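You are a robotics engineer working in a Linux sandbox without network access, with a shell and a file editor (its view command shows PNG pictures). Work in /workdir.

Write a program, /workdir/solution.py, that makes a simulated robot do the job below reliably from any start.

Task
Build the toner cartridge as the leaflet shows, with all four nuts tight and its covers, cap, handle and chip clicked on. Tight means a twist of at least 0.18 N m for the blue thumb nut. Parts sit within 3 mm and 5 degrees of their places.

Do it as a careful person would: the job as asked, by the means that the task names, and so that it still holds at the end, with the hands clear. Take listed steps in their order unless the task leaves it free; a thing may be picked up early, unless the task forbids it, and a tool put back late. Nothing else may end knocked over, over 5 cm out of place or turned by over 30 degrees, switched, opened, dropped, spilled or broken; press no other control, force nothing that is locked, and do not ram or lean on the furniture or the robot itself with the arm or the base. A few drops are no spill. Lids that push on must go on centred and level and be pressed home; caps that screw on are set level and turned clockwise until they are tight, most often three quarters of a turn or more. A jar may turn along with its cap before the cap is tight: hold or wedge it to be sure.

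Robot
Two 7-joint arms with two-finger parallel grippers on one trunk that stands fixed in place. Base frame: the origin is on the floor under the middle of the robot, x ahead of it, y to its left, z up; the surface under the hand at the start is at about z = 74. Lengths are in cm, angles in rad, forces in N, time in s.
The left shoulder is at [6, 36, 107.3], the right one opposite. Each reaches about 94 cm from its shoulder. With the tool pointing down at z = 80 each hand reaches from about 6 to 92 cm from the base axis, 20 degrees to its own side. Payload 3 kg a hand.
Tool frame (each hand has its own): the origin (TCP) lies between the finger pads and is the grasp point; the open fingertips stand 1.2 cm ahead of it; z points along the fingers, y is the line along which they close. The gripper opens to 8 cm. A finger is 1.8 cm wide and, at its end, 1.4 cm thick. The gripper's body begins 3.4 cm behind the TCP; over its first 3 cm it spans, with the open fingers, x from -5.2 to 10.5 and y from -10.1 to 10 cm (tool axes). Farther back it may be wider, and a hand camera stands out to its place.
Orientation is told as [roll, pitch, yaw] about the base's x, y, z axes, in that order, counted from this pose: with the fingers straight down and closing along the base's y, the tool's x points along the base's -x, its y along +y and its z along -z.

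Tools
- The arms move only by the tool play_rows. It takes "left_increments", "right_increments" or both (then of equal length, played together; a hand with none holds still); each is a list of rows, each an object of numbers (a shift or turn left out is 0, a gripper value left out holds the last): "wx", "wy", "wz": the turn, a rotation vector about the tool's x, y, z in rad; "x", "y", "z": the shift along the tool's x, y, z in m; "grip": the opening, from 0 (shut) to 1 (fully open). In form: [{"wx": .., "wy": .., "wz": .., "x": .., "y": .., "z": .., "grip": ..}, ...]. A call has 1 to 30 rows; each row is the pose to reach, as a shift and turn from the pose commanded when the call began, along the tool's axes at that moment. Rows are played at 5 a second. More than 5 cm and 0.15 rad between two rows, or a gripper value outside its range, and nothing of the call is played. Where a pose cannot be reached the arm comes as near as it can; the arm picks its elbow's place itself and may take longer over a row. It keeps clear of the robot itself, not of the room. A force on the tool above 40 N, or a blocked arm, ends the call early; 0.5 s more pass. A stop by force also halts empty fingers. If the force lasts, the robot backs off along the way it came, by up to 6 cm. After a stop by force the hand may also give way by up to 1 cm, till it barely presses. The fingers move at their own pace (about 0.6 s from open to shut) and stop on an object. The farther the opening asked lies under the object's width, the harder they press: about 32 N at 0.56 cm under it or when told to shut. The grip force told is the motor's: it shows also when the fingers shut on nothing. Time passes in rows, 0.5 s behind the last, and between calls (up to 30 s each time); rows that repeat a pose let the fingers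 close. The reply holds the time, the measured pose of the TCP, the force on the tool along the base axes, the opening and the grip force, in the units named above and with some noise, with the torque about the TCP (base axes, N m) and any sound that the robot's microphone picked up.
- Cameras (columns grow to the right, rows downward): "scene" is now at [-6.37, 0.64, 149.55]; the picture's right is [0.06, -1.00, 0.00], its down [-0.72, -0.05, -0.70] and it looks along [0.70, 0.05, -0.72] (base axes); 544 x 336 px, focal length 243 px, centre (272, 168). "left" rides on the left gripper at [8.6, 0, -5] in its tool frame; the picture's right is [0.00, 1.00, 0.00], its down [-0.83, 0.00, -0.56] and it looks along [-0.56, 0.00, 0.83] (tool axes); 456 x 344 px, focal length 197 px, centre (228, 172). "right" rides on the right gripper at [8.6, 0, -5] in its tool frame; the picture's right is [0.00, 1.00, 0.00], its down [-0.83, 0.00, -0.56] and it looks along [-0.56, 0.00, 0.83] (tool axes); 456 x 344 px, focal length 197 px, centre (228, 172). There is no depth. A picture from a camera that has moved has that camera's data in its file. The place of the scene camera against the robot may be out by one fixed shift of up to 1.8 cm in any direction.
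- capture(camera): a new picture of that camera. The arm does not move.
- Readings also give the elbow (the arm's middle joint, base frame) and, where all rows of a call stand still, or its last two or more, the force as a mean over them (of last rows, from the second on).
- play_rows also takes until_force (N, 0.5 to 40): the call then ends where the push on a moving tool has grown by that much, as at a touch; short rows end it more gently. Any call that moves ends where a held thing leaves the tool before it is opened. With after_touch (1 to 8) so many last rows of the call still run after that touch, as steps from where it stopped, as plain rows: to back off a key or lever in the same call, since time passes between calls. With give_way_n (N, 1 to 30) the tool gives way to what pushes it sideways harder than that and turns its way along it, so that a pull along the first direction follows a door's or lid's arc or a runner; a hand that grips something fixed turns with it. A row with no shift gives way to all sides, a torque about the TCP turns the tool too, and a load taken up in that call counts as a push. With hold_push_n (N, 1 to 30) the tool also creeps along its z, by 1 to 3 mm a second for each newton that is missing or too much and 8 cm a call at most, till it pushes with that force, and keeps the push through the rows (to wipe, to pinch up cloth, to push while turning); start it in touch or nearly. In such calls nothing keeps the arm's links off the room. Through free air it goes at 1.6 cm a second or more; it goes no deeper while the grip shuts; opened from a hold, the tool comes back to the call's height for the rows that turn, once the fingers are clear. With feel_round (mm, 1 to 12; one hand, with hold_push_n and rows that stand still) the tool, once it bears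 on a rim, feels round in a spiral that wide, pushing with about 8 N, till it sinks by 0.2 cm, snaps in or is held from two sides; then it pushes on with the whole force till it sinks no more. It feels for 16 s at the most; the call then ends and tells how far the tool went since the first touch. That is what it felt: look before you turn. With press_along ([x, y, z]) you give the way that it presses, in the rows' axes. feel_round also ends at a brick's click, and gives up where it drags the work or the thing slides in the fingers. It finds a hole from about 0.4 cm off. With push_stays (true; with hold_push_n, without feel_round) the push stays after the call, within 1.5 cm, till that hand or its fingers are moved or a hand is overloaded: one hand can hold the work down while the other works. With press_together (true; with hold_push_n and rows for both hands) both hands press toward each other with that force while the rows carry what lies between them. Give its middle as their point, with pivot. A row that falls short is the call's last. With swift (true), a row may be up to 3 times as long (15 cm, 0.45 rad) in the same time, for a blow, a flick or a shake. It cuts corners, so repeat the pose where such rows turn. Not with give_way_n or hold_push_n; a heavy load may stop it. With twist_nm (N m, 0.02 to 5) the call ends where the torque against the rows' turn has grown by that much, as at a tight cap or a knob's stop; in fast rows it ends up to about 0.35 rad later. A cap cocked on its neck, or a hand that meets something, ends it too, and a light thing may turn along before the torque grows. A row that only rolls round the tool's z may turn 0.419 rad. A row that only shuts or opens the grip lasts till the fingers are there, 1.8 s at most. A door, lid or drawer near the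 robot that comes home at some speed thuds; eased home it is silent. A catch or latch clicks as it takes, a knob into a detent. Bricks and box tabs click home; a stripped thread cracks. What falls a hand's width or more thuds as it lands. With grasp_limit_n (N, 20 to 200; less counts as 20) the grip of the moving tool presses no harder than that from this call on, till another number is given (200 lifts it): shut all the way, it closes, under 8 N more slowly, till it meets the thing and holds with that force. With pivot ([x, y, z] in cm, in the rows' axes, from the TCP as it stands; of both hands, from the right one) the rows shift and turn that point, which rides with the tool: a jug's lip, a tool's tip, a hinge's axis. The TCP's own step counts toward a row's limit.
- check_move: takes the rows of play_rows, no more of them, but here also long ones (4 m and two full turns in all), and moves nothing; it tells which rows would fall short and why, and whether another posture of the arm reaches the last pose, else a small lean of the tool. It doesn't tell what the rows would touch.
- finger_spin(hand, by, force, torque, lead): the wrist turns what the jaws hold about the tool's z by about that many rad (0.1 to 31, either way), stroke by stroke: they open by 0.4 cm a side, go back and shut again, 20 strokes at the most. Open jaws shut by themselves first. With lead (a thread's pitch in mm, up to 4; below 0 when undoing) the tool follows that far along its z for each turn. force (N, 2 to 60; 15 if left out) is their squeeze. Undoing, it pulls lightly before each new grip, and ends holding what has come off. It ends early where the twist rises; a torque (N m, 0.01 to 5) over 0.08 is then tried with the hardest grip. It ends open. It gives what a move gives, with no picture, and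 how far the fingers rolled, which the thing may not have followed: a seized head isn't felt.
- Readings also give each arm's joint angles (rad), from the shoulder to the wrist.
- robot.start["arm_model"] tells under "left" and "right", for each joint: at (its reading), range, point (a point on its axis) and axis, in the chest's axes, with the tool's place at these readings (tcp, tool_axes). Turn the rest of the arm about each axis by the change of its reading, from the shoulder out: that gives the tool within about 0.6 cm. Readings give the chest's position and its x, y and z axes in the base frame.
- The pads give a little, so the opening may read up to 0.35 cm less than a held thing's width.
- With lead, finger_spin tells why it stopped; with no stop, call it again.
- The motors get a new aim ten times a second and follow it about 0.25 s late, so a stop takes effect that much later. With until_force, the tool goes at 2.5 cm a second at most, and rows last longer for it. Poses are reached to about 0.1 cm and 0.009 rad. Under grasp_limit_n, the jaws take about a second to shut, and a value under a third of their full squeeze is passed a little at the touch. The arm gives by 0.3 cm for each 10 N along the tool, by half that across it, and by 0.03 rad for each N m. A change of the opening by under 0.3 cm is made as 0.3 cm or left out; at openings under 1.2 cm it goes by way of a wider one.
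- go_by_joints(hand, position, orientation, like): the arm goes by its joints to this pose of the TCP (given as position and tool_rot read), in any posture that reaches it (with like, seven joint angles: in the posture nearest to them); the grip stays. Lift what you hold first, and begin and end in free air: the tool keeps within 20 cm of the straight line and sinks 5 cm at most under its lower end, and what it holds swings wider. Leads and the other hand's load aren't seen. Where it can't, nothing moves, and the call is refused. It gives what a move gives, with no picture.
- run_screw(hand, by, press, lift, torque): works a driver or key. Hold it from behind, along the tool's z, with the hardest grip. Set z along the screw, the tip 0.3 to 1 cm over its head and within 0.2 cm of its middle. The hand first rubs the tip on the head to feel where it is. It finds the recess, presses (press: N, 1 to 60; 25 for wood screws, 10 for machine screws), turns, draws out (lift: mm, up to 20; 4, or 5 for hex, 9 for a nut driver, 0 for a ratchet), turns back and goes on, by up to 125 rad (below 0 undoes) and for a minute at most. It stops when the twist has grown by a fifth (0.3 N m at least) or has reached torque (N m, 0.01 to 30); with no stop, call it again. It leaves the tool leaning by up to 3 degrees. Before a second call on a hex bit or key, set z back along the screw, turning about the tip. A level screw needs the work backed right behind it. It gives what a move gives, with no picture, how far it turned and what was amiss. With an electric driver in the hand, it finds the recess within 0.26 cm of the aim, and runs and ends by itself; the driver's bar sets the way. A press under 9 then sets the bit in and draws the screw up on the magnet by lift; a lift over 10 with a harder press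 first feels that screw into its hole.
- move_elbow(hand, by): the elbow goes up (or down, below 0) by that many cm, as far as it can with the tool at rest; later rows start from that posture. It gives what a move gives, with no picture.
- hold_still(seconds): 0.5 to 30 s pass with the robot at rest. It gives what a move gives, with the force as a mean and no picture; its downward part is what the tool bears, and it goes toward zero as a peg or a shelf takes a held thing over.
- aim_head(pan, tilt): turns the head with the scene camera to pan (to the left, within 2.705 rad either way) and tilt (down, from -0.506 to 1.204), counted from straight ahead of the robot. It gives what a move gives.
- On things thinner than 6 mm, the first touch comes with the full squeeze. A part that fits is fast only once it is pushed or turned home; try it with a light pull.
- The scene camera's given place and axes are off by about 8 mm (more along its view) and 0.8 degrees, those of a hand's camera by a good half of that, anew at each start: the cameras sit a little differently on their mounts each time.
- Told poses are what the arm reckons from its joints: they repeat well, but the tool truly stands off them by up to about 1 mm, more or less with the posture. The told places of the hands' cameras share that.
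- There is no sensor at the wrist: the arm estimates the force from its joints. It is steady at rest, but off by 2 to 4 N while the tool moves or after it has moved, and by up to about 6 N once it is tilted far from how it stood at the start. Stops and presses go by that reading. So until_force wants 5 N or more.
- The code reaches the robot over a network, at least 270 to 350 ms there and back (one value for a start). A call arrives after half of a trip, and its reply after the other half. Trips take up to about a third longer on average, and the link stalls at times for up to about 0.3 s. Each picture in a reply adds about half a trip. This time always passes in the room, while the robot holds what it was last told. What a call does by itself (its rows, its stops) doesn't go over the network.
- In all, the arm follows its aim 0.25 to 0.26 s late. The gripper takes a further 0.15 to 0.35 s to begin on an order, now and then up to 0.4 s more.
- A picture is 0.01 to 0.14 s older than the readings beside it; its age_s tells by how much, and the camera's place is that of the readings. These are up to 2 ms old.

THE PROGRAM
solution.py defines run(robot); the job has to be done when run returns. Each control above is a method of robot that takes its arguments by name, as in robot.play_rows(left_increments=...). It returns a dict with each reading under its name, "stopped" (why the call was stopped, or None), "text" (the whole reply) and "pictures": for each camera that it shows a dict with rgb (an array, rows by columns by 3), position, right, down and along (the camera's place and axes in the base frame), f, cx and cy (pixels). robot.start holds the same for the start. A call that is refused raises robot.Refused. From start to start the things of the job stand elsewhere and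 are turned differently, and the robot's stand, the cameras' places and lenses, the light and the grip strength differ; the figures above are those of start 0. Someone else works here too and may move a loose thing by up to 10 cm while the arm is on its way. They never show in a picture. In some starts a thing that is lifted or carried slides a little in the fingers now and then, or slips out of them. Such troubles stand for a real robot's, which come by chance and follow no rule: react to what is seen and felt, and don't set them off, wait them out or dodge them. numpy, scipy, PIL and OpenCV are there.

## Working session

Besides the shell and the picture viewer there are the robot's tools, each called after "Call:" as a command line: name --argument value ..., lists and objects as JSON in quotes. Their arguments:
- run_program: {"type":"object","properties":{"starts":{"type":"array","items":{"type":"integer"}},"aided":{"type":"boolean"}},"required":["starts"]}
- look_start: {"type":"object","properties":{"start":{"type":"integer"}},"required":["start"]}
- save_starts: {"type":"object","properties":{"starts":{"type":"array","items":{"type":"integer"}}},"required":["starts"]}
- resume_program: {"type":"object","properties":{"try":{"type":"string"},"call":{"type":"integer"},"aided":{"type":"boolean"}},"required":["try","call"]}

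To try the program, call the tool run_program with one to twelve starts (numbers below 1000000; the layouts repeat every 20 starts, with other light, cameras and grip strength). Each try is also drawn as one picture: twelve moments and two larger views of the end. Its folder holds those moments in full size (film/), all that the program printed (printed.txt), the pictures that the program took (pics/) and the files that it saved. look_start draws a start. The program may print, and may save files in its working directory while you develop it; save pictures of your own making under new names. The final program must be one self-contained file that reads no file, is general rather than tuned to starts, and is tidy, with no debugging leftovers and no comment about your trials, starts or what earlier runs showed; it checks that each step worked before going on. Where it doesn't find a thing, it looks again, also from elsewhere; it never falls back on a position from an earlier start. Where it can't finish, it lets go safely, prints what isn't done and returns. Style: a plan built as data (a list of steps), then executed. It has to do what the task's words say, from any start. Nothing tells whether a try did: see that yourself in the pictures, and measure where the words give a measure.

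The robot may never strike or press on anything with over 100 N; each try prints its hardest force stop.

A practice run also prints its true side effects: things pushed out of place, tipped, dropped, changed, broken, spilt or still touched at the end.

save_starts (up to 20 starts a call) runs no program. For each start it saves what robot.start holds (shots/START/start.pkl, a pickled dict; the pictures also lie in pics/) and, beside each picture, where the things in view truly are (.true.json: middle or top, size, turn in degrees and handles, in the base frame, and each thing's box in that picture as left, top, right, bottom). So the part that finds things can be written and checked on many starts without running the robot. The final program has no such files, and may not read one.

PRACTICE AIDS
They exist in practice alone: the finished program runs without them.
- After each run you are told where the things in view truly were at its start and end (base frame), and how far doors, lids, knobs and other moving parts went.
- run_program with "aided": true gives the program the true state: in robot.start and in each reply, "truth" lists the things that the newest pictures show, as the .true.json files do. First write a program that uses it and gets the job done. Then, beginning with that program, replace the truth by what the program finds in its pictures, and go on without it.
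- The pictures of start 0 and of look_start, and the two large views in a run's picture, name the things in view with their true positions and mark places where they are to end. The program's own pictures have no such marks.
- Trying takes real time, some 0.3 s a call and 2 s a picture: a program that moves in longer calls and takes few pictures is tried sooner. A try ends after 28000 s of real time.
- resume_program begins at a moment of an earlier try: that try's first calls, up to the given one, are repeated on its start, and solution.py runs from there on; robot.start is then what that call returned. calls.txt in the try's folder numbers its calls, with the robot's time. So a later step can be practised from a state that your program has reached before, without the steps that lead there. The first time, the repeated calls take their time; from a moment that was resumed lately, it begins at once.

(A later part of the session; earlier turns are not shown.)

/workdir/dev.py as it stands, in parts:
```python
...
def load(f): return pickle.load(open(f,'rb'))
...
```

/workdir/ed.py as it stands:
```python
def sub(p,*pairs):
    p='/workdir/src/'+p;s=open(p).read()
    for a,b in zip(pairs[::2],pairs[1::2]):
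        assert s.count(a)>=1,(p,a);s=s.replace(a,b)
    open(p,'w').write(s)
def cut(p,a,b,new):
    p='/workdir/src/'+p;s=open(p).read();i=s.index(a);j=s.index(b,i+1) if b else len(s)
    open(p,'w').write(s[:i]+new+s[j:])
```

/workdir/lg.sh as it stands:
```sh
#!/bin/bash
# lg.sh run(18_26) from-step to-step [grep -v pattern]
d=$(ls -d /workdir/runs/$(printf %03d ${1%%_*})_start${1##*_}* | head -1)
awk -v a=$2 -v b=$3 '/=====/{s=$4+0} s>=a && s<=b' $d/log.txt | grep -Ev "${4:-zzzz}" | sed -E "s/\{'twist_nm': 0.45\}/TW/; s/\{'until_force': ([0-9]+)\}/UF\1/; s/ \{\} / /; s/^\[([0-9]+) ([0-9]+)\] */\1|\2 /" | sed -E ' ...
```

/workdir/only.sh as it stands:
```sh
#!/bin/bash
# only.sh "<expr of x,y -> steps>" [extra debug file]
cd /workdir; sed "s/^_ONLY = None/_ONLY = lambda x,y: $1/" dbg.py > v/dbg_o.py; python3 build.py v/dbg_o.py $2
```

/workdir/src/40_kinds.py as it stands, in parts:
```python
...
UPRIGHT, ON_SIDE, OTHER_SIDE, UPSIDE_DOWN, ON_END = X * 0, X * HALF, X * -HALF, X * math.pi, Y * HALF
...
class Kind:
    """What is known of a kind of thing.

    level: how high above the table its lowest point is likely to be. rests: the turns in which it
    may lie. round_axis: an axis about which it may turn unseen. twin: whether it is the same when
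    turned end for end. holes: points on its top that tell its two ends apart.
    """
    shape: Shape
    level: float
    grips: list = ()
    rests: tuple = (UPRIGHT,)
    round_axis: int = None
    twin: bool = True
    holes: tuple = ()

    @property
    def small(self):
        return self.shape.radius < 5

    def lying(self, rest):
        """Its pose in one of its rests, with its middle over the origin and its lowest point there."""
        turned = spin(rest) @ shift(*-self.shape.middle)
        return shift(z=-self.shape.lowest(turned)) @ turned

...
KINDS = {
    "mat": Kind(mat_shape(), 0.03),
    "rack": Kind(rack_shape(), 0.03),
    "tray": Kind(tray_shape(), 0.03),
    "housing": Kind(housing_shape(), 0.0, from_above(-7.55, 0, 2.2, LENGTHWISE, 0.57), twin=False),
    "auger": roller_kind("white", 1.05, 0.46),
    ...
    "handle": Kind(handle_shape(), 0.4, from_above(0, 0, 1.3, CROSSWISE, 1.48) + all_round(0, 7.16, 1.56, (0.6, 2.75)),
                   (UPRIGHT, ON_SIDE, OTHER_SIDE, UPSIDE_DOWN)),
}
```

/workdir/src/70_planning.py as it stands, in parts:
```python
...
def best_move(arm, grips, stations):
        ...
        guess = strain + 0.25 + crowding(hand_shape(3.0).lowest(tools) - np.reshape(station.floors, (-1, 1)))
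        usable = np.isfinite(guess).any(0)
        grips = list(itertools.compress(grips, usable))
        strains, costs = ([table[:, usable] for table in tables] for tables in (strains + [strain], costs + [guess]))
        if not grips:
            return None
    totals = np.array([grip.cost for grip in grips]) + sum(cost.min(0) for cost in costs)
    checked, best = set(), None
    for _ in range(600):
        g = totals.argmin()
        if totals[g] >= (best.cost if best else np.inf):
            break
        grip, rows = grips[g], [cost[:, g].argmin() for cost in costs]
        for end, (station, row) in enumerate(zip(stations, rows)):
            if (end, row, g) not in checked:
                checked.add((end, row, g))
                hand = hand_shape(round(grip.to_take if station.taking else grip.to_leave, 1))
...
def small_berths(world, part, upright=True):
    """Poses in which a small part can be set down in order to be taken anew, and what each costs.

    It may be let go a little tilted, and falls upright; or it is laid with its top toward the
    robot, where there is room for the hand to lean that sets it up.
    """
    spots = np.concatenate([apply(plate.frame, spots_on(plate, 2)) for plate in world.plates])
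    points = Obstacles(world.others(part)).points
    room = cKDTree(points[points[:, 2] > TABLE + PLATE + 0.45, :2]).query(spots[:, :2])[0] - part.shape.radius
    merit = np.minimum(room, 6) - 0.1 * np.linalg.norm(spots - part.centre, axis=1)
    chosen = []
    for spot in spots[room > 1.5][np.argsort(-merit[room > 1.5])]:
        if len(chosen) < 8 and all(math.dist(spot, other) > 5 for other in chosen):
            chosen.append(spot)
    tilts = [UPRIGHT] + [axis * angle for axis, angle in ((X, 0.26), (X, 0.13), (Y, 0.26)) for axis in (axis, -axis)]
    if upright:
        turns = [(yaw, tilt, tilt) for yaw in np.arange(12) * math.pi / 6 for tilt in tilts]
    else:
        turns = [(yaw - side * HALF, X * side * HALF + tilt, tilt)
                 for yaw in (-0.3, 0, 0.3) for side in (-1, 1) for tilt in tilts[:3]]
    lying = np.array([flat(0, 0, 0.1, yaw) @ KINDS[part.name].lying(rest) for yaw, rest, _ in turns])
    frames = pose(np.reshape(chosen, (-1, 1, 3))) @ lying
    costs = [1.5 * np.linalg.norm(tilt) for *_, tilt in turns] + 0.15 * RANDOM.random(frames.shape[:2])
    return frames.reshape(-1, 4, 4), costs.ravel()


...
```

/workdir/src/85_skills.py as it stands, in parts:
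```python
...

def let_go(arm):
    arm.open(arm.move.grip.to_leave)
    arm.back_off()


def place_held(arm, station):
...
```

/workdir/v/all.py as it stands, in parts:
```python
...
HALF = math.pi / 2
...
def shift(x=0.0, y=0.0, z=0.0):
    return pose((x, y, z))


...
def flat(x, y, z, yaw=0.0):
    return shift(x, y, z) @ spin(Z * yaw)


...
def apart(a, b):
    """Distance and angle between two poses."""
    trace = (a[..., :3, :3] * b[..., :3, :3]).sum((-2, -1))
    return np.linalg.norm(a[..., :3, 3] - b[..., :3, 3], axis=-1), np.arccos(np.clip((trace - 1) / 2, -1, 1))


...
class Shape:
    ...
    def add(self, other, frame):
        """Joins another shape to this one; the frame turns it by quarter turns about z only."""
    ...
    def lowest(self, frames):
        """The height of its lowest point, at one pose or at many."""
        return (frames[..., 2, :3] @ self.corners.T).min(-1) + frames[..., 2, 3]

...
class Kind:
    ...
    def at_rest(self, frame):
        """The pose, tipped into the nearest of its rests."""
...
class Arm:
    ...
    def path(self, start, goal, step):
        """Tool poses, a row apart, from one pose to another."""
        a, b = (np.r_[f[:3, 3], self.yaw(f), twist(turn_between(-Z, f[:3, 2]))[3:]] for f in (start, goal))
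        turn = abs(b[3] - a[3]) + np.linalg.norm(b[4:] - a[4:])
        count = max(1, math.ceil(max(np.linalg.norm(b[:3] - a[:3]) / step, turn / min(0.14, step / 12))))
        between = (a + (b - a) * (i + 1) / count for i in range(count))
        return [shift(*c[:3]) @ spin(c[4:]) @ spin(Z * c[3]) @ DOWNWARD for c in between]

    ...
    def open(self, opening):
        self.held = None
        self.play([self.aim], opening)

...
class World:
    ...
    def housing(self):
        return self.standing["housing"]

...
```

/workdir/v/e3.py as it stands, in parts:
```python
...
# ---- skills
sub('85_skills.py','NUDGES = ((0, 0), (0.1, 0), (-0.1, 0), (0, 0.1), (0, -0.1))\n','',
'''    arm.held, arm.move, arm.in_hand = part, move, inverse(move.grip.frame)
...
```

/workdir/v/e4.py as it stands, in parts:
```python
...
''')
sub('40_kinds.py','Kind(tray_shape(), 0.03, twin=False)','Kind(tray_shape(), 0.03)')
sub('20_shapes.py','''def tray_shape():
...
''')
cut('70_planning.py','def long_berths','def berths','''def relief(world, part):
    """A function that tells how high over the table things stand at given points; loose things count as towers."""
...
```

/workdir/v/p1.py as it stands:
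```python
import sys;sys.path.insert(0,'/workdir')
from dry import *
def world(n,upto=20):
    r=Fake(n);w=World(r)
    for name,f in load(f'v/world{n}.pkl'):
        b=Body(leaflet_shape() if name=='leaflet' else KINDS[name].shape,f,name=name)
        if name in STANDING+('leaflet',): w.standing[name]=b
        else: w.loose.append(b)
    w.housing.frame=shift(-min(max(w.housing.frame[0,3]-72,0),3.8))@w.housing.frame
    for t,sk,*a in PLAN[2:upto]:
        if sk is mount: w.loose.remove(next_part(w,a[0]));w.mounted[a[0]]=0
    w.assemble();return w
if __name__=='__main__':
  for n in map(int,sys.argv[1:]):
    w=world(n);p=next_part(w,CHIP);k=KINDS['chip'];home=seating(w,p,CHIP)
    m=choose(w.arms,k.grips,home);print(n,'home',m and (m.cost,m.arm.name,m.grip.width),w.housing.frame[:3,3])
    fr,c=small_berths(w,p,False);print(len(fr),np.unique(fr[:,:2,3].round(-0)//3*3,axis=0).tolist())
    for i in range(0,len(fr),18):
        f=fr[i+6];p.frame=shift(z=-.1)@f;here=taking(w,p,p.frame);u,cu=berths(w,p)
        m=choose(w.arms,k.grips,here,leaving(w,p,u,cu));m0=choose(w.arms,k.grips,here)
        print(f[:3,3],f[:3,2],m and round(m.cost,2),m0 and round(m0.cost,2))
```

```bash
cd /workdir && export OMP_NUM_THREADS=1 OPENBLAS_NUM_THREADS=1 && cat > v/e5.py <<'E'
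import sys;sys.path.insert(0,'/workdir')
from ed import *
sub('70_planning.py','for _ in range(600):','for _ in range(2000):',
'''    tilts = [UPRIGHT] + [axis * angle for axis, angle in ((X, 0.26), (X, 0.13), (Y, 0.26)) for axis in (axis, -axis)]
''','''    sways = [(X, 0.13), (X, 0.26), (X, KINDS[part.name].sway), (Y, 0.26)]
    tilts = [UPRIGHT] + [side * angle * axis for axis, angle in sways for side in (-1, 1)]
''','for tilt in tilts[:3]]','for tilt in tilts[:5]]')
sub('40_kinds.py','''holes: points on its top that tell its two ends apart.
''','''holes: points on its top that tell its two ends apart. sway: the tilt from
    which it still falls back upright.
''','''    holes: tuple = ()
''','''    holes: tuple = ()
    sway: float = 0.4
''','''                   (UPRIGHT, ON_SIDE, OTHER_SIDE, UPSIDE_DOWN)),
}''','''                   (UPRIGHT, ON_SIDE, OTHER_SIDE, UPSIDE_DOWN), sway=0.2),
}''')
E
python3 v/e5.py; python3 v/p1.py 29; (python3 dry.py 32 33 34 35 36 20 21 22 > v/o1.txt 2>&1 &  python3 dry.py 38 39 29 24 26 27 243 > v/o2.txt 2>&1; wait); cat v/o1.txt v/o2.txt | grep -v "^32 .*\['[lr]>[^,]*\]$\|^38 .*\['[lr]>[^,]*\]$\|held'" | uniq -c | cut -c6-250
```

```text
29 home (np.float64(1.194472144043186), 'left', 2.58) [72.793  3.821 74.   ]
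240 [[57.0, 12.0], [57.0, 15.0], [63.0, 24.0], [63.0, 30.0], [63.0, 36.0], [69.0, 24.0], [69.0, 30.0], [75.0, 24.0], [75.0, 30.0]]
[64.48  25.908 75.235] [-0.947  0.293  0.13 ] 3.36 0.79
[64.463 26.336 75.221] [-0.923 -0.286  0.257] 2.88 0.95
[69.589 26.037 75.235] [-0.992  0.     0.13 ] None None
[64.574 30.981 75.24 ] [-0.955  0.296  0.   ] 4.47 0.94
[64.582 31.199 75.221] [-0.966 -0.     0.257] 2.88 0.75
[57.676 14.377 75.235] [-0.947  0.293  0.13 ] 3.33 0.78
[57.658 14.805 75.221] [-0.923 -0.286  0.257] 2.91 0.75
[69.677 31.111 75.235] [-0.992  0.     0.13 ] 3.33 0.79
[74.638 25.73  75.24 ] [-0.955  0.296  0.   ] None None
[74.646 25.949 75.221] [-0.966 -0.     0.257] 3.91 1.04
[64.656 36.057 75.235] [-0.947  0.293  0.13 ] 3.37 0.81
[64.639 36.486 75.221] [-0.923 -0.286  0.257] 2.91 0.77
[74.752 31.023 75.235] [-0.992  0.     0.13 ] 3.37 0.8
 1 32 set the housing within reach: 19s cpu 0.8 ['l~ c0.39 w0.57 lean0.00/0.00']
 1 32 click on the chip: 66s cpu 1.5 ['r~ c1.55 w2.58 lean0.00/0.00', 'r~ c3.92 w2.58 lean0.26/0.91', 'r> c1.47 w2.58 lean0.00/0.00']
 1 32 total 869 calls 315 looks 130 cpu 7 route 3
 1 33 click on the chip: 56s cpu 1.0 ['r~ c3.92 w2.58 lean0.26/0.91', 'l> c1.73 w2.58 lean0.40/0.00']
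 1 33 total 854 calls 308 looks 127 cpu 6 route 2
 1 34 click on the chip: 48s cpu 0.8 ['l~ c4.21 w2.58 lean0.79/0.39', 'l> c1.40 w2.58 lean0.00/0.00']
 1 34 click on the handle: 45s cpu 1.2 ['l~ c3.10 w7.16 lean0.52/0.85', 'l> c0.62 w7.16 lean0.00/0.00']
 1 34 total 879 calls 319 looks 132 cpu 7 route 3
 1 35 click on the chip: 48s cpu 0.9 ['l~ c3.66 w2.58 lean0.26/0.91', 'l> c1.40 w2.58 lean0.00/0.00']
 1 35 total 828 calls 298 looks 125 cpu 5 route 2
 1 36 total 830 calls 297 looks 124 cpu 5 route 1
 9   no hand can move the chip on
 1 20 click on the chip FAILED the chip is not home []
 1 20 click on the handle: 47s cpu 0.7 ['l~ c3.55 w7.16 lean0.79/0.53', 'l> c0.68 w7.16 lean0.00/0.00']
 1 20 total 847 calls 304 looks 137 cpu 13 route 9
 1 21 click on the chip: 79s cpu 2.0 ['r~ c2.36 w2.58 lean0.13/0.00', 'r~ c3.06 w2.58 lean0.13/0.91', 'r> c1.92 w2.58 lean0.40/0.00']
 1 21 click on the handle: 61s cpu 4.2 ['r~ c2.37 w7.16 lean0.00/0.00', 'r~ c3.01 w7.16 lean0.52/0.79', 'r> c0.58 w7.16 lean0.00/0.00']
 1 21 total 926 calls 340 looks 136 cpu 11 route 7
 1 22 put on the left bearing bar: 64s cpu 1.2 ['r~ c2.20 w1.4 lean0.00/0.00', 'l> c1.23 w1.4 lean0.00/0.00']
 1 22 click on the chip: 69s cpu 1.6 ['l~ c1.15 w2.58 lean0.00/0.00', 'l~ c3.86 w2.58 lean0.26/0.91', 'l> c1.41 w2.58 lean0.00/0.00']
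 1 22 total 901 calls 329 looks 133 cpu 8 route 3
 1 38 set the housing within reach: 19s cpu 0.8 ['l~ c0.38 w0.57 lean0.00/0.00']
 1 38 put on the left bearing bar: 58s cpu 1.1 ['r~ c2.10 w1.4 lean0.00/0.00', 'l> c0.96 w1.4 lean0.00/0.00']
 1 38 click on the chip: 57s cpu 0.9 ['r~ c3.96 w2.58 lean0.26/0.91', 'l> c1.77 w2.58 lean0.40/0.00']
 1 38 click on the handle: 48s cpu 1.2 ['l~ c2.88 w7.16 lean0.52/0.92', 'l> c0.64 w7.16 lean0.00/0.00']
 1 38 total 905 calls 329 looks 133 cpu 8 route 3
 1 39 click on the chip: 54s cpu 1.1 ['r~ c4.47 w2.58 lean0.26/0.91', 'r> c1.78 w2.58 lean0.40/0.00']
 1 39 click on the handle: 54s cpu 1.8 ['r~ c3.04 w7.16 lean0.43/0.85', 'r> c0.76 w7.16 lean0.00/0.00']
 1 39 total 862 calls 310 looks 128 cpu 7 route 4
 1 29 click on the chip: 83s cpu 1.7 ['l~ c2.10 w2.58 lean0.15/0.13', 'l~ c1.23 w2.58 lean0.00/0.13', 'l~ c4.03 w2.58 lean0.39/0.91', 'l> c1.43 w2.58 lean0.00/0.00']
 1 29 click on the handle: 48s cpu 1.4 ['l~ c2.96 w7.16 lean0.52/0.92', 'l> c0.64 w7.16 lean0.00/0.00']
 1 29 total 902 calls 336 looks 136 cpu 8 route 3
 1 24 click on the chip: 48s cpu 1.0 ['l~ c3.98 w2.58 lean0.79/0.39', 'l> c1.41 w2.58 lean0.00/0.00']
 1 24 total 828 calls 298 looks 125 cpu 5 route 2
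 1 26 click on the chip: 48s cpu 0.9 ['l~ c4.04 w2.58 lean0.26/0.91', 'l> c1.41 w2.58 lean0.00/0.00']
 1 26 click on the handle: 44s cpu 1.1 ['l~ c2.96 w7.16 lean0.39/0.92', 'l> c0.59 w7.16 lean0.00/0.00']
 1 26 total 877 calls 318 looks 130 cpu 8 route 4
 1 27 click on the chip: 43s cpu 0.8 ['r~ c3.83 w2.58 lean0.79/0.39', 'r> c1.34 w2.58 lean0.00/0.00']
 1 27 click on the handle: 47s cpu 0.7 ['r~ c3.12 w7.16 lean0.79/0.53', 'r> c0.69 w7.16 lean0.00/0.00']
 1 27 total 870 calls 317 looks 130 cpu 6 route 2
 1 243 click on the chip: 44s cpu 0.9 ['r~ c3.74 w2.58 lean0.26/0.91', 'r> c1.36 w2.58 lean0.00/0.00']
 1 243 click on the handle: 48s cpu 1.1 ['r~ c2.88 w7.16 lean0.39/0.92', 'r> c0.70 w7.16 lean0.00/0.00']
 1 243 total 844 calls 307 looks 128 cpu 6 route 2Traceback (most recent call last):
  File "/workdir/v/p1.py", line 19, in <module>
    f=fr[i+6];p.frame=shift(z=-.1)@f;here=taking(w,p,p.frame);u,cu=berths(w,p)
      ~~^^^^^
IndexError: index 240 is out of bounds for axis 0 with size 240
```

```bash
cd /workdir && export OMP_NUM_THREADS=1 OPENBLAS_NUM_THREADS=1 && cat > v/e6.py <<'E'
import sys;sys.path.insert(0,'/workdir')
from ed import *
cut('70_planning.py','    sways = [(X, 0.13)','    lying = np.array([flat(0, 0, 0.1, yaw)','''    if upright:
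        sways = [(X, 0.13), (X, 0.26), (X, KINDS[part.name].sway), (Y, 0.26)]
        tilts = [UPRIGHT] + [side * angle * axis for axis, angle in sways for side in (-1, 1)]
        turns = [(yaw, tilt, tilt) for yaw in np.arange(12) * math.pi / 6 for tilt in tilts]
    else:
        turns = [(yaw - side * HALF, X * (side * HALF + tilt), tilt)
                 for yaw in (-0.3, 0, 0.3) for side in (-1, 1) for tilt in np.arange(-4, 5) * math.pi / 24]
''')
E
python3 v/e6.py; python3 dry.py 20 | grep "chip\|handle\|total"; python3 - <<'E'
import json,glob
for n in range(20):
    t=json.load(open(glob.glob(f'/workdir/shots/{n}/pics/*scene*.true.json')[0]))
    t=t if isinstance(t,list) else t.get('things',t)
    print(n,[q.get('centre')[:2] for q in t if 'housing' in q['name']][0],end='; ')
E
cat v/x_stop.py
```

```text
20 click on the chip: 114s cpu 5.2 ['l~ c3.26 w2.58 lean0.13/0.92', 'l~ c1.45 w2.58 lean0.00/0.00', 'l~ c1.52 w2.58 lean0.13/0.13', 'l~ c4.18 w2.58 lean0.52/0.91', 'l> c1.93 w2.58 lean0.40/0.00']
20 click on the handle: 47s cpu 0.8 ['l~ c2.99 w7.16 lean0.79/0.53', 'l> c0.70 w7.16 lean0.00/0.00']
20 total 916 calls 340 looks 137 cpu 10 route 6
0 [71.4, 7.8]; 1 [75.8, -8.6]; 2 [72.4, 12.3]; 3 [70.2, 4.8]; 4 [71.0, 5.9]; 5 [72.1, 6.4]; 6 [73.6, 3.8]; 7 [73.4, 2.0]; 8 [78.3, 10.0]; 9 [75.8, 3.7]; 10 [72.0, 2.9]; 11 [74.7, 13.6]; 12 [74.7, 6.0]; 13 [73.2, 4.3]; 14 [77.3, -1.7]; 15 [71.9, 5.5]; 16 [74.5, -1.5]; 17 [71.7, 1.8]; 18 [74.8, 9.5]; 19 [71.8, 0.6]; PLAN=PLAN[:1]
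```

```bash
cd /workdir && export OMP_NUM_THREADS=1 OPENBLAS_NUM_THREADS=1 && cat > v/e7.py <<'E'
import sys;sys.path.insert(0,'/workdir')
from ed import *
sub('85_skills.py','''             0.5, 7)
    let_go(arm)
''','''             0.5, 7)
    let_go(arm)
    fallen = KINDS[part.name].at_rest(part.frame)
    part.frame = shift(z=part.shape.lowest(part.frame) - part.shape.lowest(fallen)) @ fallen
''')
E
python3 v/e7.py; cat > v/x_off.py <<'E'
def _extra(world):
    G=globals();f=G['over_seat'];p=G['put_on'];tried=set()
    def over(world,arm,seat,height):
        t=f(world,arm,seat,height)
        return shift(0.15,0.15)@t if world.housing.frame[1,3]>4.1 and seat.feels and seat not in tried else t
    def put(world,arm,seat):
        try: return p(world,arm,seat)
        finally: tried.add(seat)
    G['over_seat']=over;G['put_on']=put
E
./only.sh "(7,8,9,10,11,15,19,20,21,22)" v/x_off.py; python3 dry.py 33 | tail -1
```

```text
2153 lines
33 total 843 calls 306 looks 127 cpu 6 route 2
```

Call:
run_program --starts '[43,46,53,57]' --aided true

```text
start 43: the program ran to its end; ended at 784 s after 412 calls; force stops 0; side effects: none; picture: runs/021_start43/film.png
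truly, at the start (base frame, cm): cartridge housing middle [70.2, 4.8, 76.9], turned -90.0 degrees; toner auger middle [64.9, 50.1, 76.6], turned 0.0 degrees; supply roller middle [64.9, 44.9, 76.6], turned 0.0 degrees; developer roller middle [64.9, 39.7, 76.6], turned 0.0 degrees; imaging drum middle [64.9, 34.3, 76.6], turned 0.0 degrees; charge roller middle [64.9, 29.1, 76.6], turned 0.0 degrees; metering bar middle [67.0, -30.6, 75.8], turned 0.0 degrees; bearing bar middle [59.0, -36.2, 75.9], turned -90.0 degrees; bearing bar middle [75.0, -36.2, 75.9], turned -90.0 degrees; hopper lid middle [67.0, -15.4, 76.3], turned 0.0 degrees; drum guard middle [67.0, -23.3, 76.5], turned 0.0 degrees; blue thumb nut middle [57.4, 17.7, 75.3], turned -90.0 degrees; blue thumb nut middle [57.4, 5.7, 75.3], turned -90.0 degrees; blue thumb nut middle [57.4, 11.7, 75.3], turned -90.0 degrees; blue thumb nut middle [53.0, 12.2, 75.3], turned 139.0 degrees; filler cap middle [52.6, -3.8, 75.3], turned -146.0 degrees
truly, at the end (base frame, cm): cartridge housing middle [71.0, 5.7, 76.9], turned -91.0 degrees; toner auger middle [64.9, 50.1, 76.6], turned 0.0 degrees; supply roller middle [64.9, 44.9, 76.6], turned 0.0 degrees; developer roller middle [64.9, 39.7, 76.6], turned 0.0 degrees; imaging drum middle [64.9, 34.3, 76.6], turned 0.0 degrees; charge roller middle [64.9, 29.1, 76.6], turned 0.0 degrees; metering bar middle [70.7, 5.7, 77.9], turned -91.0 degrees; bearing bar middle [72.0, -7.6, 78.2], turned -91.0 degrees; bearing bar middle [72.3, 18.9, 78.2], turned -91.0 degrees; hopper lid middle [66.4, 5.7, 78.0], turned -91.0 degrees; drum guard middle [77.0, 5.6, 78.6], turned -91.0 degrees; blue thumb nut middle [57.4, 17.7, 75.3], turned -90.0 degrees; blue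 thumb nut middle [69.6, -0.5, 78.9], turned -165.0 degrees; blue thumb nut middle [57.4, 11.7, 75.3], turned -90.0 degrees; filler cap middle [66.5, -3.1, 78.8], turned -156.0 degrees; carrying handle middle [66.6, 5.7, 79.4], turned -91.0 degrees
STOP 20 click on the chip the chip is not home
END 778.2

start 46: the program ran to its end; ended at 972 s after 466 calls; force stops 2, the hardest at 51 N; side effects: none; picture: runs/021_start46/film.png
truly, at the start (base frame, cm): cartridge housing middle [73.6, 3.8, 76.9], turned -85.0 degrees; toner auger middle [64.9, 45.1, 76.6], turned 0.0 degrees; supply roller middle [64.9, 39.9, 76.6], turned 0.0 degrees; developer roller middle [64.9, 34.7, 76.6], turned 0.0 degrees; imaging drum middle [64.9, 29.3, 76.6], turned 0.0 degrees; charge roller middle [64.9, 24.1, 76.6], turned 0.0 degrees; metering bar middle [64.9, -32.5, 75.8], turned 0.0 degrees; bearing bar middle [56.9, -38.1, 75.9], turned -90.0 degrees; bearing bar middle [72.9, -38.1, 75.9], turned -90.0 degrees; hopper lid middle [64.9, -17.2, 76.3], turned 0.0 degrees; drum guard middle [64.9, -25.1, 76.5], turned 0.0 degrees; blue thumb nut middle [55.5, 11.6, 75.3], turned -162.0 degrees; blue thumb nut middle [60.8, 1.0, 75.0], turned -96.0 degrees; blue thumb nut middle [57.4, 6.7, 75.3], turned -90.0 degrees; blue thumb nut middle [53.8, -11.0, 75.0], turned 64.0 degrees; filler cap middle [50.1, -4.4, 75.3], turned -179.0 degrees
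truly, at the end (base frame, cm): cartridge housing middle [70.0, 3.4, 77.3], turned -47.0 degrees; toner auger middle [64.6, 45.9, 76.6], turned 2.0 degrees; supply roller middle [64.8, 40.7, 76.6], turned 2.0 degrees; developer roller middle [65.0, 35.5, 76.6], turned 2.0 degrees; imaging drum middle [65.2, 30.1, 76.6], turned 2.0 degrees; charge roller middle [65.4, 25.0, 76.6], turned 2.0 degrees; metering bar middle [69.7, 3.2, 78.3], turned -47.0 degrees; bearing bar middle [79.9, -5.5, 78.3], turned -47.0 degrees; bearing bar middle [61.9, 13.9, 78.7], turned -47.0 degrees; hopper lid middle [66.6, 0.3, 78.4], turned -47.0 degrees; drum guard middle [74.4, 7.5, 78.9], turned -47.0 degrees; blue thumb nut middle [55.5, 11.7, 75.3], turned -162.0 degrees; blue thumb nut middle [53.8, -11.0, 75.0], turned 63.0 degrees; filler cap middle [72.8, -6.0, 79.1], turned 95.0 degrees; carrying handle middle [66.8, 0.4, 79.8], turned 133.0 degrees; roller board middle [65.0, 35.5, 75.4], turned -88.0 degrees
  the right arm did not get there (fell short)
  the chip slipped out of the fingers
  the right arm did not get there (stopped in row 13 (right hand): the force on the tool passed its limit at 51 N (the readings are from after the stop); the commanded pose is now the measured one)
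  no hand can move the chip on
  the fingers met something on their way to the chip
  the fingers did not close on the chip
  the fingers met something on their way to the chip
  the fingers met something on their way to the chip
STOP 20 click on the chip the chip is not home
  the fingers met something on their way to the handle
  the housing is nowhere to be seen
END 965.2

start 53: the program ran to its end; ended at 746 s after 363 calls; force stops 0; side effects: none; picture: runs/021_start53/film.png
truly, at the start (base frame, cm): cartridge housing middle [73.2, 4.3, 76.9], turned -97.0 degrees; toner auger middle [64.2, 46.3, 76.6], turned 4.0 degrees; supply roller middle [64.6, 41.1, 76.6], turned 4.0 degrees; developer roller middle [65.0, 36.0, 76.6], turned 4.0 degrees; imaging drum middle [65.4, 30.6, 76.6], turned 4.0 degrees; charge roller middle [65.8, 25.4, 76.6], turned 4.0 degrees; metering bar middle [64.9, -32.5, 75.8], turned 0.0 degrees; bearing bar middle [56.9, -38.1, 75.9], turned -90.0 degrees; bearing bar middle [72.9, -38.1, 75.9], turned -90.0 degrees; hopper lid middle [64.9, -17.2, 76.3], turned 0.0 degrees; drum guard middle [62.8, -24.5, 76.5], turned 179.0 degrees; blue thumb nut middle [55.7, 17.6, 75.3], turned -38.0 degrees; blue thumb nut middle [52.7, -3.2, 75.3], turned -152.0 degrees; blue thumb nut middle [57.4, 6.7, 75.3], turned -90.0 degrees; blue thumb nut middle [57.4, -5.3, 75.3], turned -90.0 degrees; filler cap middle [52.3, -9.8, 75.3], turned 166.0 degrees
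truly, at the end (base frame, cm): cartridge housing middle [71.6, 4.9, 76.9], turned -99.0 degrees; toner auger middle [64.2, 46.3, 76.6], turned 4.0 degrees; supply roller middle [64.6, 41.1, 76.6], turned 4.0 degrees; developer roller middle [65.0, 36.0, 76.6], turned 4.0 degrees; imaging drum middle [65.4, 30.6, 76.6], turned 4.0 degrees; charge roller middle [65.8, 25.4, 76.6], turned 4.0 degrees; metering bar middle [71.2, 5.0, 77.9], turned -99.0 degrees; bearing bar middle [70.5, -8.3, 78.2], turned -100.0 degrees; bearing bar middle [74.9, 17.9, 78.2], turned -99.0 degrees; hopper lid middle [67.0, 5.7, 78.0], turned -99.0 degrees; drum guard middle [77.5, 3.9, 78.6], turned -99.0 degrees; blue thumb nut middle [55.7, 17.6, 75.3], turned -38.0 degrees; blue thumb nut middle [52.7, -3.2, 75.3], turned -152.0 degrees; blue thumb nut middle [57.4, 6.7, 75.3], turned -90.0 degrees; blue thumb nut middle [69.2, -1.0, 78.9], turned 163.0 degrees; filler cap middle [65.8, -3.0, 78.8], turned 168.0 degrees
  the bar can't be mounted as it is held
  no hand can move the chip on
  no hand can move the chip on
  no hand can move the chip on
  no hand can move the chip on
  no hand can move the chip on
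  no hand can move the chip on
  no hand can move the chip on
  no hand can move the chip on
  no hand can move the chip on
STOP 20 click on the chip the chip is not home
END 740.0

start 57: the program ran to its end; ended at 799 s after 400 calls; force stops 0; side effects: none; picture: runs/021_start57/film.png
truly, at the start (base frame, cm): cartridge housing middle [71.7, 1.8, 76.9], turned -89.0 degrees; toner auger middle [64.8, 45.8, 76.6], turned -2.0 degrees; supply roller middle [64.6, 40.6, 76.6], turned -2.0 degrees; developer roller middle [64.4, 35.4, 76.6], turned -2.0 degrees; imaging drum middle [64.2, 30.0, 76.6], turned -2.0 degrees; charge roller middle [64.0, 24.8, 76.6], turned -2.0 degrees; metering bar middle [64.6, -34.3, 75.8], turned 0.0 degrees; bearing bar middle [56.6, -39.8, 75.9], turned -90.0 degrees; bearing bar middle [72.6, -39.9, 75.9], turned -90.0 degrees; hopper lid middle [64.7, -19.0, 76.3], turned 0.0 degrees; drum guard middle [64.6, -26.9, 76.5], turned 0.0 degrees; blue thumb nut middle [52.9, 18.6, 75.0], turned 112.0 degrees; blue thumb nut middle [48.0, 13.4, 74.8], turned -163.0 degrees; blue thumb nut middle [57.4, 6.7, 75.3], turned -90.0 degrees; blue thumb nut middle [57.4, -5.3, 75.3], turned -90.0 degrees; filler cap middle [50.8, -1.1, 75.3], turned -118.0 degrees
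truly, at the end (base frame, cm): cartridge housing middle [72.6, 2.2, 76.9], turned -92.0 degrees; toner auger middle [64.8, 45.8, 76.6], turned -2.0 degrees; supply roller middle [64.6, 40.6, 76.6], turned -2.0 degrees; developer roller middle [64.4, 35.4, 76.6], turned -2.0 degrees; imaging drum middle [64.2, 30.0, 76.6], turned -2.0 degrees; charge roller middle [64.0, 24.8, 76.6], turned -2.0 degrees; metering bar middle [72.3, 2.2, 77.9], turned -91.0 degrees; bearing bar middle [73.4, -11.0, 78.2], turned -92.0 degrees; bearing bar middle [74.1, 15.5, 78.2], turned -91.0 degrees; hopper lid middle [68.0, 2.4, 78.0], turned -92.0 degrees; drum guard middle [78.6, 2.1, 78.6], turned -92.0 degrees; blue thumb nut middle [52.9, 18.6, 75.0], turned 112.0 degrees; blue thumb nut middle [48.0, 13.4, 74.8], turned -163.0 degrees; blue thumb nut middle [57.4, 6.7, 75.3], turned -90.0 degrees; blue thumb nut middle [71.1, -3.9, 78.9], turned 138.0 degrees; filler cap middle [67.9, -6.4, 78.8], turned -126.0 degrees
  the chip can't be mounted as it is held
STOP 20 click on the chip the chip is not home
END 793.0
```

```bash
cd /workdir; W=200 ./lg.sh 21_43 7 15; cat runs/021_start43/text*.txt | grep -iv "^left_\|^right_\|^chest\|^head\|^clock\|^truth" | cut -c1-400 | head -30
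```

```text
12|30 ===== 7 put on the left bearing bar (wall 68 cpu 24)
12|30 route right seat=True c3.60 w1.4 lean[.2,.2] tool[69.47,-36.29,76.9] to[71.41,18.05,77.81] 
17|52 refind #2 bar True 0.81/1.43 d[-.06,.02,.03][0,.002,.001] at[74.91,-36.3,75.8] err[-.09,-.1,-.1] 
17|52 is_on False 
17|52 route right seat=True c3.46 w1.4 lean[.2,.2] tool[69.41,-36.28,76.94] to[71.41,18.05,77.81] 
19|57 . r UF8 at [69.42,-36.28,77.03] F [.3,-1.1,.4] M [.09,-.16,.1] op 2.81 0.1   
20|59 take op 1.3 f 38.4 
22|64 hold #3 bar  0.61/0.76 d[.39,-.03,-.18][-.009,.011,0] at[71.75,18.01,83.01] slant0.01 err[.35,-.09,.01] 
24|65 hold #4 bar  0.61/0.75 d[0,0,.01][0,-.001,.001] at[71.43,17.99,83.05] err[.43,-.11,.05] 
24|65 track #5 housing True 0.88/0.62 d[.1,-.05,.08][-.001,-.001,0] at[70.31,4.71,76.89] err[.11,-.09,-.01] 
27|69 hold #6 bar  0.58/0.59 d[-.01,0,-.02][0,.003,0] at[71.49,18.07,80.56] err[.49,-.03,.06] 
27|69 track #7 housing True 0.90/0.54 d[-.03,.02,0][0,.001,0] at[70.29,4.74,76.89] err[.09,-.06,-.01] 
28|72 . r UF7 at [65.65,18.12,81.49] F [-.6,-.6,-.2] M [-.18,-.01,.1] op 1.3 37.6 STOP r5 force  
29|72 hold #8 bar  0.92/1.04 d[-.23,.03,-.06][.005,.024,-.001] at[71.33,18.11,80.13] slant0.02 err[.13,-.09,-.17] 
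32|76 refind #9 housing True 0.88/1.12 d[-.07,-.04,-.08][0,-.001,-.001] at[70.22,4.69,76.81] err[.02,-.11,-.09] 
32|76 oversee  
32|76 put_on False rel[-.37,-14.77,12.22] 
34|79 hold #10 bar  0.96/0.77 d[-.01,0,.0][0,0,.001] at[71.43,18.01,83.03] slant0.01 err[.23,.01,-.07] 
34|79 track #11 housing True 0.86/0.69 d[.08,.05,.07][0,.001,.001] at[70.3,4.74,76.89] err[.1,-.06,-.01] 
36|81 hold #12 bar  0.93/0.75 d[-.01,0,0][0,.0,0] at[71.55,18.02,80.54] err[.15,-.08,-.16] 
36|81 track #13 housing True 0.91/0.50 d[0,-.01,-.01][0,-.001,0] at[70.3,4.72,76.87] err[.1,-.08,-.03] 
37|84 . r UF7 at [65.81,18.07,80.47] F [.6,-1.6,.7] M [-.03,-.08,.31] op 1.3 38.1   
38|84 hold #14 bar  0.94/1.12 d[-.01,0,0][0,.0,0] at[71.49,18.04,79.24] err[.19,-.06,-.16] 
39|84 hold #15 bar  0.92/1.10 d[-.01,0,0][0,.0,0] at[71.48,18.04,79.25] err[.18,-.06,-.15] 
39|84 track #16 housing True 0.89/0.35 d[-.03,.02,0][-.001,0,.003] at[70.27,4.74,76.87] err[.07,-.06,-.03] 
40|87 . r UF7 at [65.77,18.1,79.44] F [1.0,-1.3,1.5] M [-.01,-.08,.42] op 1.3 38.3   
41|87 hold #17 bar  0.95/0.85 d[-.01,0,.01] at[71.44,18.07,78.22] err[.14,-.03,-.08] 
41|87 put_on True rel[0,.03,.12] 
43|90 is_on True 
47|94 refind #18 housing True 0.86/1.22 d[-.08,-.01,-.04] at[70.2,4.73,76.83] err[0,-.07,-.07] 
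47|94 refind #19 bar True 0.90/1.23 d[-.14,.01,.09][.001,.001,0] at[71.3,18.05,78.19] err[0,-.05,-.01] 
47|94 is_on True 
47|94 ===== 8 put on the right bearing bar (wall 154 cpu 27)
47|94 route right seat=True c1.03 w1.4 lean[0,.0] tool[62.16,-36.17,76.91] to[71.24,-8.57,77.85] 
51|102 refind #20 bar True 0.82/1.37 d[-.02,-.07,-.12][0,.0,0] at[58.94,-36.22,75.82] err[-.06,-.02,-.08] 
51|102 is_on False 
51|102 route right seat=True c1.05 w1.4 lean[.1,.1] tool[62.14,-36.23,76.88] to[71.24,-8.57,77.85] 
55|109 . r UF8 at [62.11,-36.26,76.93] F [1.1,-1.6,1.2] M [.28,.12,.1] op 2.81 0.1   
56|110 take op 1.3 f 37.8 
58|114 hold #21 bar  0.90/0.78 d[-.01,.01,-.01][0,-.005,-.003] at[71.3,-8.56,82.99] slant0.01 err[0,-.06,-.21] 
58|114 track #22 housing True 0.89/0.15 d[.01,0,-.04][.002,.002,.003] at[70.23,4.72,76.79] err[.02,-.08,-.11] 
61|117 hold #23 bar  0.91/0.83 d[0,.0,.001] at[71.3,-8.61,80.49] slant0.01 err[0,-.11,-.11] 
61|117 track #24 housing True 0.93/0.11 d[-.04,0,.06][0,-.001,0] at[70.19,4.72,76.85] err[-.02,-.08,-.05] 
64|122 . r UF7 at [74.43,-8.6,80.34] F [-1.0,-1.4,-.9] M [.08,-.29,.15] op 1.3 37.9   
65|122 hold #25 bar  0.96/0.69 d[0,0,.001] at[71.25,-8.6,79.25] err[-.05,0,-.05] 
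66|122 hold #26 bar  0.96/0.75 d[0,.0,0] at[71.25,-8.6,79.25] err[-.05,-.1,-.05] 
66|122 track #27 housing True 0.91/0.07 d[.02,0,-.01][0,0,.002] at[70.22,4.72,76.85] err[.01,-.08,-.05] 
67|125 . r UF7 at [74.49,-8.6,79.33] F [-1.2,-2.1,1.1] M [.12,-.33,.03] op 1.3 38.4   
68|125 hold #28 bar  0.96/0.73 d[0,-.001,0] at[71.31,-8.6,78.23] err[.01,-.1,-.07] 
68|125 put_on True rel[.01,-.02,.15] 
70|129 is_on True 
74|133 refind #29 housing True 0.92/1.12 d[-.04,-.01,.01][.001,0,.001] at[70.18,4.71,76.86] err[-.03,-.09,-.04] 
74|133 refind #30 bar True 0.89/1.29 d[0,-.01,-.05][-.003,0,.004] at[71.3,-8.59,78.03] err[0,-.09,-.17] 
74|133 is_on True 
74|133 ===== 9 click on the hopper lid (wall 223 cpu 30)
74|133 route right seat=True c1.23 w6.4 lean[0,.0] tool[67.03,-15.23,77.58] to[65.69,4.71,77.21] 
78|140 refind #31 lid True 0.83/1.18 d[0,0,-.02] at[67.02,-15.38,76.24] err[.02,.02,-.06] 
78|140 is_on False 
78|140 route right seat=True c1.23 w6.4 lean[0,.0] tool[67.02,-15.23,77.57] to[65.69,4.71,77.21] 
81|147 . r UF8 at [67.03,-15.21,77.53] F [-.9,-1.1,3.1] M [.11,.01,.24] op 7.81 0.0   
82|149 take op 6.37 f 37.5 
84|153 hold #32 lid  0.78/0.70 d[0,-.03,-.01][.005,.002,-.003] at[65.6,4.87,81.25] slant0.01 err[0,-.03,-.05] 
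84|153 track #33 housing True 0.81/0.57 d[.04,-.03,.01][-.002,0,-.002] at[70.22,4.69,76.86] err[.01,-.11,-.04] 
87|157 hold #34 lid  0.80/0.62 d[.004,0,-.001] at[65.72,4.82,78.75] slant0.01 err[.02,-.08,-.05] 
87|157 track #35 housing True 0.80/0.56 d[.03,-.01,.01][0,-.001,0] at[70.24,4.68,76.87] err[.03,-.12,-.03] 
88|159 . r UF7 at [65.98,4.87,79.38] F [0,-.6,-.8] M [.11,-.04,-.1] op 6.37 37.4   
89|159 hold #36 lid  0.75/0.58 d[0,.01,0][.007,0,-.001] at[65.79,4.86,78.07] slant0.01 err[-.01,-.04,-.03] 
89|159 put_on True rel[-.17,.19,.14] 
90|161 . r at [65.98,4.9,79.35] F [-1.4,-2.3,3.2] M [.13,-.03,-.01] op 6.37 38.0   
91|162 . r at [66.01,4.92,79.34] F [-2.4,-3.4,7.8] M [.09,.05,-.01] op 6.37 37.9   
92|163 . r at [66.04,4.9,79.32] F [-2.4,-2.0,10.1] M [.09,-.06,-.03] op 6.37 37.7   
93|165 . r at [66.05,4.9,79.31] F [-5.5,-4.0,15.3] M [.09,-.11,-.04] op 6.37 38.3   
94|166 . r at [66.07,4.92,79.31] F [-6.6,-4.9,19.2] M [.02,-.05,-.03] op 6.37 37.6   
95|167 . r at [66.12,4.94,79.28] F [-7.2,-5.5,22.3] M [.04,-.04,-.04] op 6.37 37.2   
96|168 . r at [66.14,4.99,79.19] F [-7.6,-5.8,24.7] M [-.02,-.05,-.03] op 6.37 38.2  snap 
97|170 . r at [66.16,5.0,79.19] F [-8.7,-7.3,28.6] M [-.04,0,-.04] op 6.37 38.3   
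98|171 . r at [66.15,4.99,79.19] F [.9,-.3,-3.5] M [.12,-.17,-.02] op 6.37 38.0   
98|171 push True 
100|174 is_on True 
104|178 refind #37 housing True 0.88/1.13 d[.38,.27,-.09][0,-.003,-.006] at[70.61,4.95,76.77] err[0,-.05,-.13] 
104|178 refind #38 lid True 0.84/0.83 d[-.3,.38,-.12][-.001,.001,-.006] at[65.99,4.99,77.81] err[-.01,-.11,-.19] 
104|178 is_on True 
104|178 ===== 10 put on the metering bar (wall 335 cpu 32)
104|178 route right seat=True c2.98 w1.4 lean[0,.0] tool[66.95,-31.66,76.89] to[69.05,4.97,77.67] 
109|190 refind #39 metering True 0.82/1.24 d[-.05,.02,.01][0,.0,.001] at[66.91,-30.63,75.72] err[-.09,-.03,-.08] 
109|190 is_on False 
109|190 route right seat=True c2.82 w1.4 lean[0,.0] tool[66.9,-31.64,76.89] to[69.05,4.97,77.67] 
112|196 . r UF8 at [66.88,-31.66,76.9] F [-.6,-.3,1.8] M [-.06,-.01,.09] op 2.79 0.0   
113|197 take op 1.31 f 38.2 
115|202 hold #40 metering  0.90/0.92 d[-.03,0,-.02][0,.003,0] at[70.16,5.14,82.45] slant0.01 err[-.04,.04,-.05] 
115|202 track #41 housing True 0.91/0.37 d[-.03,.08,.05][.003,.004,.001] at[70.6,5.02,76.83] err[-.01,.02,-.07] 
118|205 hold #42 metering  0.89/0.80 d[0,0,0] at[70.27,5.22,79.96] slant0.01 err[.07,.02,-.04] 
118|205 track #43 housing True 0.88/0.25 d[.04,.02,.06][0,0,-.002] at[70.63,5.04,76.88] err[.02,.04,-.02] 
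120|209 . r UF7 at [69.26,5.22,80.92] F [0,-.3,2.2] M [-.14,.22,.1] op 1.31 38.0 STOP r4 force  
121|213 TEXT {'stopped': 'STOP r6 it sank and bears again,or is held from two sides; the commanded pose is now the measured one','clock': 212.9,"right joints allow a turn about the tool's z of": [3.31
121|213 . r {'hold_push_n': 8,'press_along': [.004999979166692708,.0019999736667356835,.9999855000517084],'feel_round': 4} at [69.18,5.16,79.19] F [.4,-.7,1.7] M [.02,.1,.12] op 1.31 38.2 STOP r6 it s
122|213 hold #44 metering  0.96/0.67 d[0,0,.01][0,-.004,0] at[70.17,5.15,77.98] slant0.01 err[-.03,.05,-.12] 
122|213 put_on True rel[-.11,.09,.17] 
124|217 is_on True 
128|220 refind #45 housing True 0.82/0.94 d[-.08,0,-.04][-.004,-.001,-.002] at[70.55,5.06,76.84] err[-.06,-.04,-.06] 
128|220 refind #46 metering True 0.94/0.90 d[-.07,.11,0][-.001,-.003,0] at[70.19,5.11,77.82] err[-.01,.01,-.08] 
128|220 is_on True 
128|220 ===== 11 put on nut 1 (wall 424 cpu 35)
128|220 route right seat=True c0.60 w2.6 lean[0,.0] tool[57.38,5.68,76.17] to[68.93,-1.13,78.84] 
132|227 refind #47 housing True 0.69/1.00 d[.08,-.03,-.03] at[70.63,5.03,76.81] err[.02,-.07,-.09] 
132|227 refind #48 nut True 0.88/1.26 d[.05,-.05,-.03][0,0,.551] at[57.45,5.68,75.14] err[.05,-.02,-.16] 
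132|227 is_on False 
132|227 route right seat=True c0.55 w2.6 lean[0,.0] tool[57.45,5.68,76.14] to[69.02,-1.16,78.81] 
135|234 . r UF8 at [57.44,5.75,76.1] F [.2,-.1,1.4] M [-.1,.07,.25] op 4.01 0.1   
136|235 take op 2.46 f 37.9 
138|238 hold #49 nut  0.82/0.73 d[0,.03,.1][.003,0,0] at[69.11,-.99,82.96] err[.01,.01,-.24] 
138|238 track #50 housing True 0.67/0.78 d[.06,.09,.02][-.005,.004,-.001] at[70.71,5.13,76.83] slant0.01 err[.1,.03,-.07] 
141|241 hold #51 nut  0.94/0.75 d[0,-.01,.02][.005,0,0] at[69.21,-.85,80.49] slant0.01 err[.01,-.05,-.11] 
141|241 track #52 housing True 0.66/0.53 d[.03,-.03,.09][.002,-.001,-.001] at[70.74,5.1,76.92] err[.13,0,.02] 
144|246 . r UF7 at [69.37,-.89,81.0] F [-.3,-1.4,2.0] M [-.09,-.1,.17] op 2.46 37.4 STOP r3 force  
145|251 TEXT {'stopped': 'STOP r6 it sank and bears again,or is held from two sides; the commanded pose is now the measured one','clock': 250.7,"right joints allow a turn about the tool's z of": [2.09
145|251 . r {'hold_push_n': 8,'press_along': [-.005999964000064801,-.001999962666798933,.9999800000906662],'feel_round': 4} at [69.2,-1.21,80.28] F [-1.6,-1.1,1.7] M [-.08,-.23,.38] op 2.46 38.4 STOP 
145|251 put_on True rel[.03,-.15,.49] 
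147|254 is_on True 
151|258 refind #53 housing True 0.71/0.95 d[-.16,-.08,-.08][.002,-.005,0] at[70.56,5.02,76.84] err[.05,.02,-.06] 
151|258 refind #54 nut True 0.90/1.22 d[.03,-.14,-.14][.003,-.001,-.403] at[69.14,-1.22,79.43] err[.04,-.02,-.07] 
151|258 is_on True 
151|258 ===== 15 tighten nut 1 (wall 496 cpu 40)
152|264 stance left seat=False c0.41 w-1.4 lean[0] tool[73.48,18.29,80.31] to[71.35,5.01,73.89] 
154|267 track #55 housing True 0.72/0.91 d[.06,.11,.16][.004,.006,-.001] at[70.64,5.12,77.21] err[.13,.12,.1] 
156|272 . l UF7 at [73.63,18.38,79.83] F [.3,1.6,3.5] M [-.13,.01,-.09] op 0.0 18.4   
157|274 . l {'hold_push_n': 15,'press_along': [-.0036729714191592,.0023382942879693466,.99999052078546],'push_stays': True} at [73.63,18.38,79.82] F [-4.3,3.3,16.3] M [-.15,.18,-.12] op 0.0 18.4   
157|274 hold_down None 
160|281 track #56 housing True 0.70/0.47 d[.05,-.12,-.13][-.001,-.001,.004] at[70.69,5.0,77.08] err[.18,0,-.03] 
163|286 . r UF8 at [69.07,-1.21,80.09] F [1.1,-.5,.7] M [.07,.09,.25] op 3.75 0.1   
165|295 . r TW at [69.18,-1.2,80.21] F [1.3,-.5,1.8] M [-.07,-.29,.15] op 2.48 38.2   
166|303 . r TW at [69.15,-1.21,80.2] F [2.8,-.8,2.4] M [-.15,-.03,-.05] op 2.5 37.8   
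167|312 . r TW at [69.11,-1.21,80.16] F [.6,-.4,.8] M [-.13,-.21,.15] op 2.45 37.8   
168|320 . r TW at [69.09,-1.2,80.14] F [1.1,-1.5,.7] M [.04,-.09,.04] op 2.5 38.8   
169|327 . r TW at [69.17,-1.16,80.16] F [-.2,-1.2,-.1] M [0,.03,.05] op 2.49 38.7   
170|336 . r TW at [69.08,-1.22,80.09] F [.2,-1.9,.2] M [.29,.16,.07] op 2.45 37.7   
171|343 . r TW at [69.08,-1.23,80.13] F [-.1,-.7,0] M [-.07,.08,.3] op 2.5 38.2   
172|351 . r TW at [69.09,-1.21,80.1] F [-1.4,-1.3,2.2] M [-.05,-.36,.01] op 2.46 38.3   
173|352 . r TW at [69.03,-1.25,80.1] F [-.2,-1.6,1.1] M [-.05,-.21,-.03] op 2.48 38.2 STOP r2 torque
177|370 TEXT {'stopped': 'the twist at the wrist rose to the torque asked for','clock': 369.6,'fingers rolled': 0.035,'strokes': 2}
177|370 . r {'hand': 'right','by': 6,'force': 60,'torque': 0.25,'lead': 1.0} at [69.2,-1.23,80.16] F [-.7,-.4,-.3] M [-.14,-.08,-.08] op 3.85 0.1 the twist at the wrist rose to the torque asked for  
177|370 screw_down True 
180|373 track #57 housing True 0.62/0.43 d[.11,-.04,0][0,-.002,-.009] at[70.79,4.97,77.09] err[.18,-.03,-.02] 
180|373 height_on_stud 0.01999999999999999 
right joints allow a turn about the tool's z of: [3.316, -2.967]
the right tool went since the first touch: [-0.06, -0.05, -1.71]
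stopped in row 6 (right hand): it sank and bears again, or is held from two sides; the commanded pose is now the measured one
right joints allow a turn about the tool's z of: [2.094, -4.363]
the right tool went since the first touch: [-0.16, -0.32, -0.69]
stopped in row 6 (right hand): it sank and bears again, or is held from two sides; the commanded pose is now the measured one
fingers rolled: 0.035
strokes: 2
stopped: the twist at the wrist rose to the torque asked for
right joints allow a turn about the tool's z of: [1.571, -4.363]
the right tool went since the first touch: [-0.31, 0.06, -0.51]
stopped in row 6 (right hand): it sank and bears again, or is held from two sides; the commanded pose is now the measured one
right joints allow a turn about the tool's z of: [1.745, -4.712]
the right tool went since the first touch: [-0.03, -0.38, -0.58]
stopped in row 6 (right hand): it sank and bears again, or is held from two sides; the commanded pose is now the measured one
right joints allow a turn about the tool's z of: [1.92, -4.712]
the right tool went since the first touch: [-0.4, -0.06, -0.65]
stopped in row 6 (right hand): it sank and bears again, or is held from two sides; the commanded pose is now the measured one
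```

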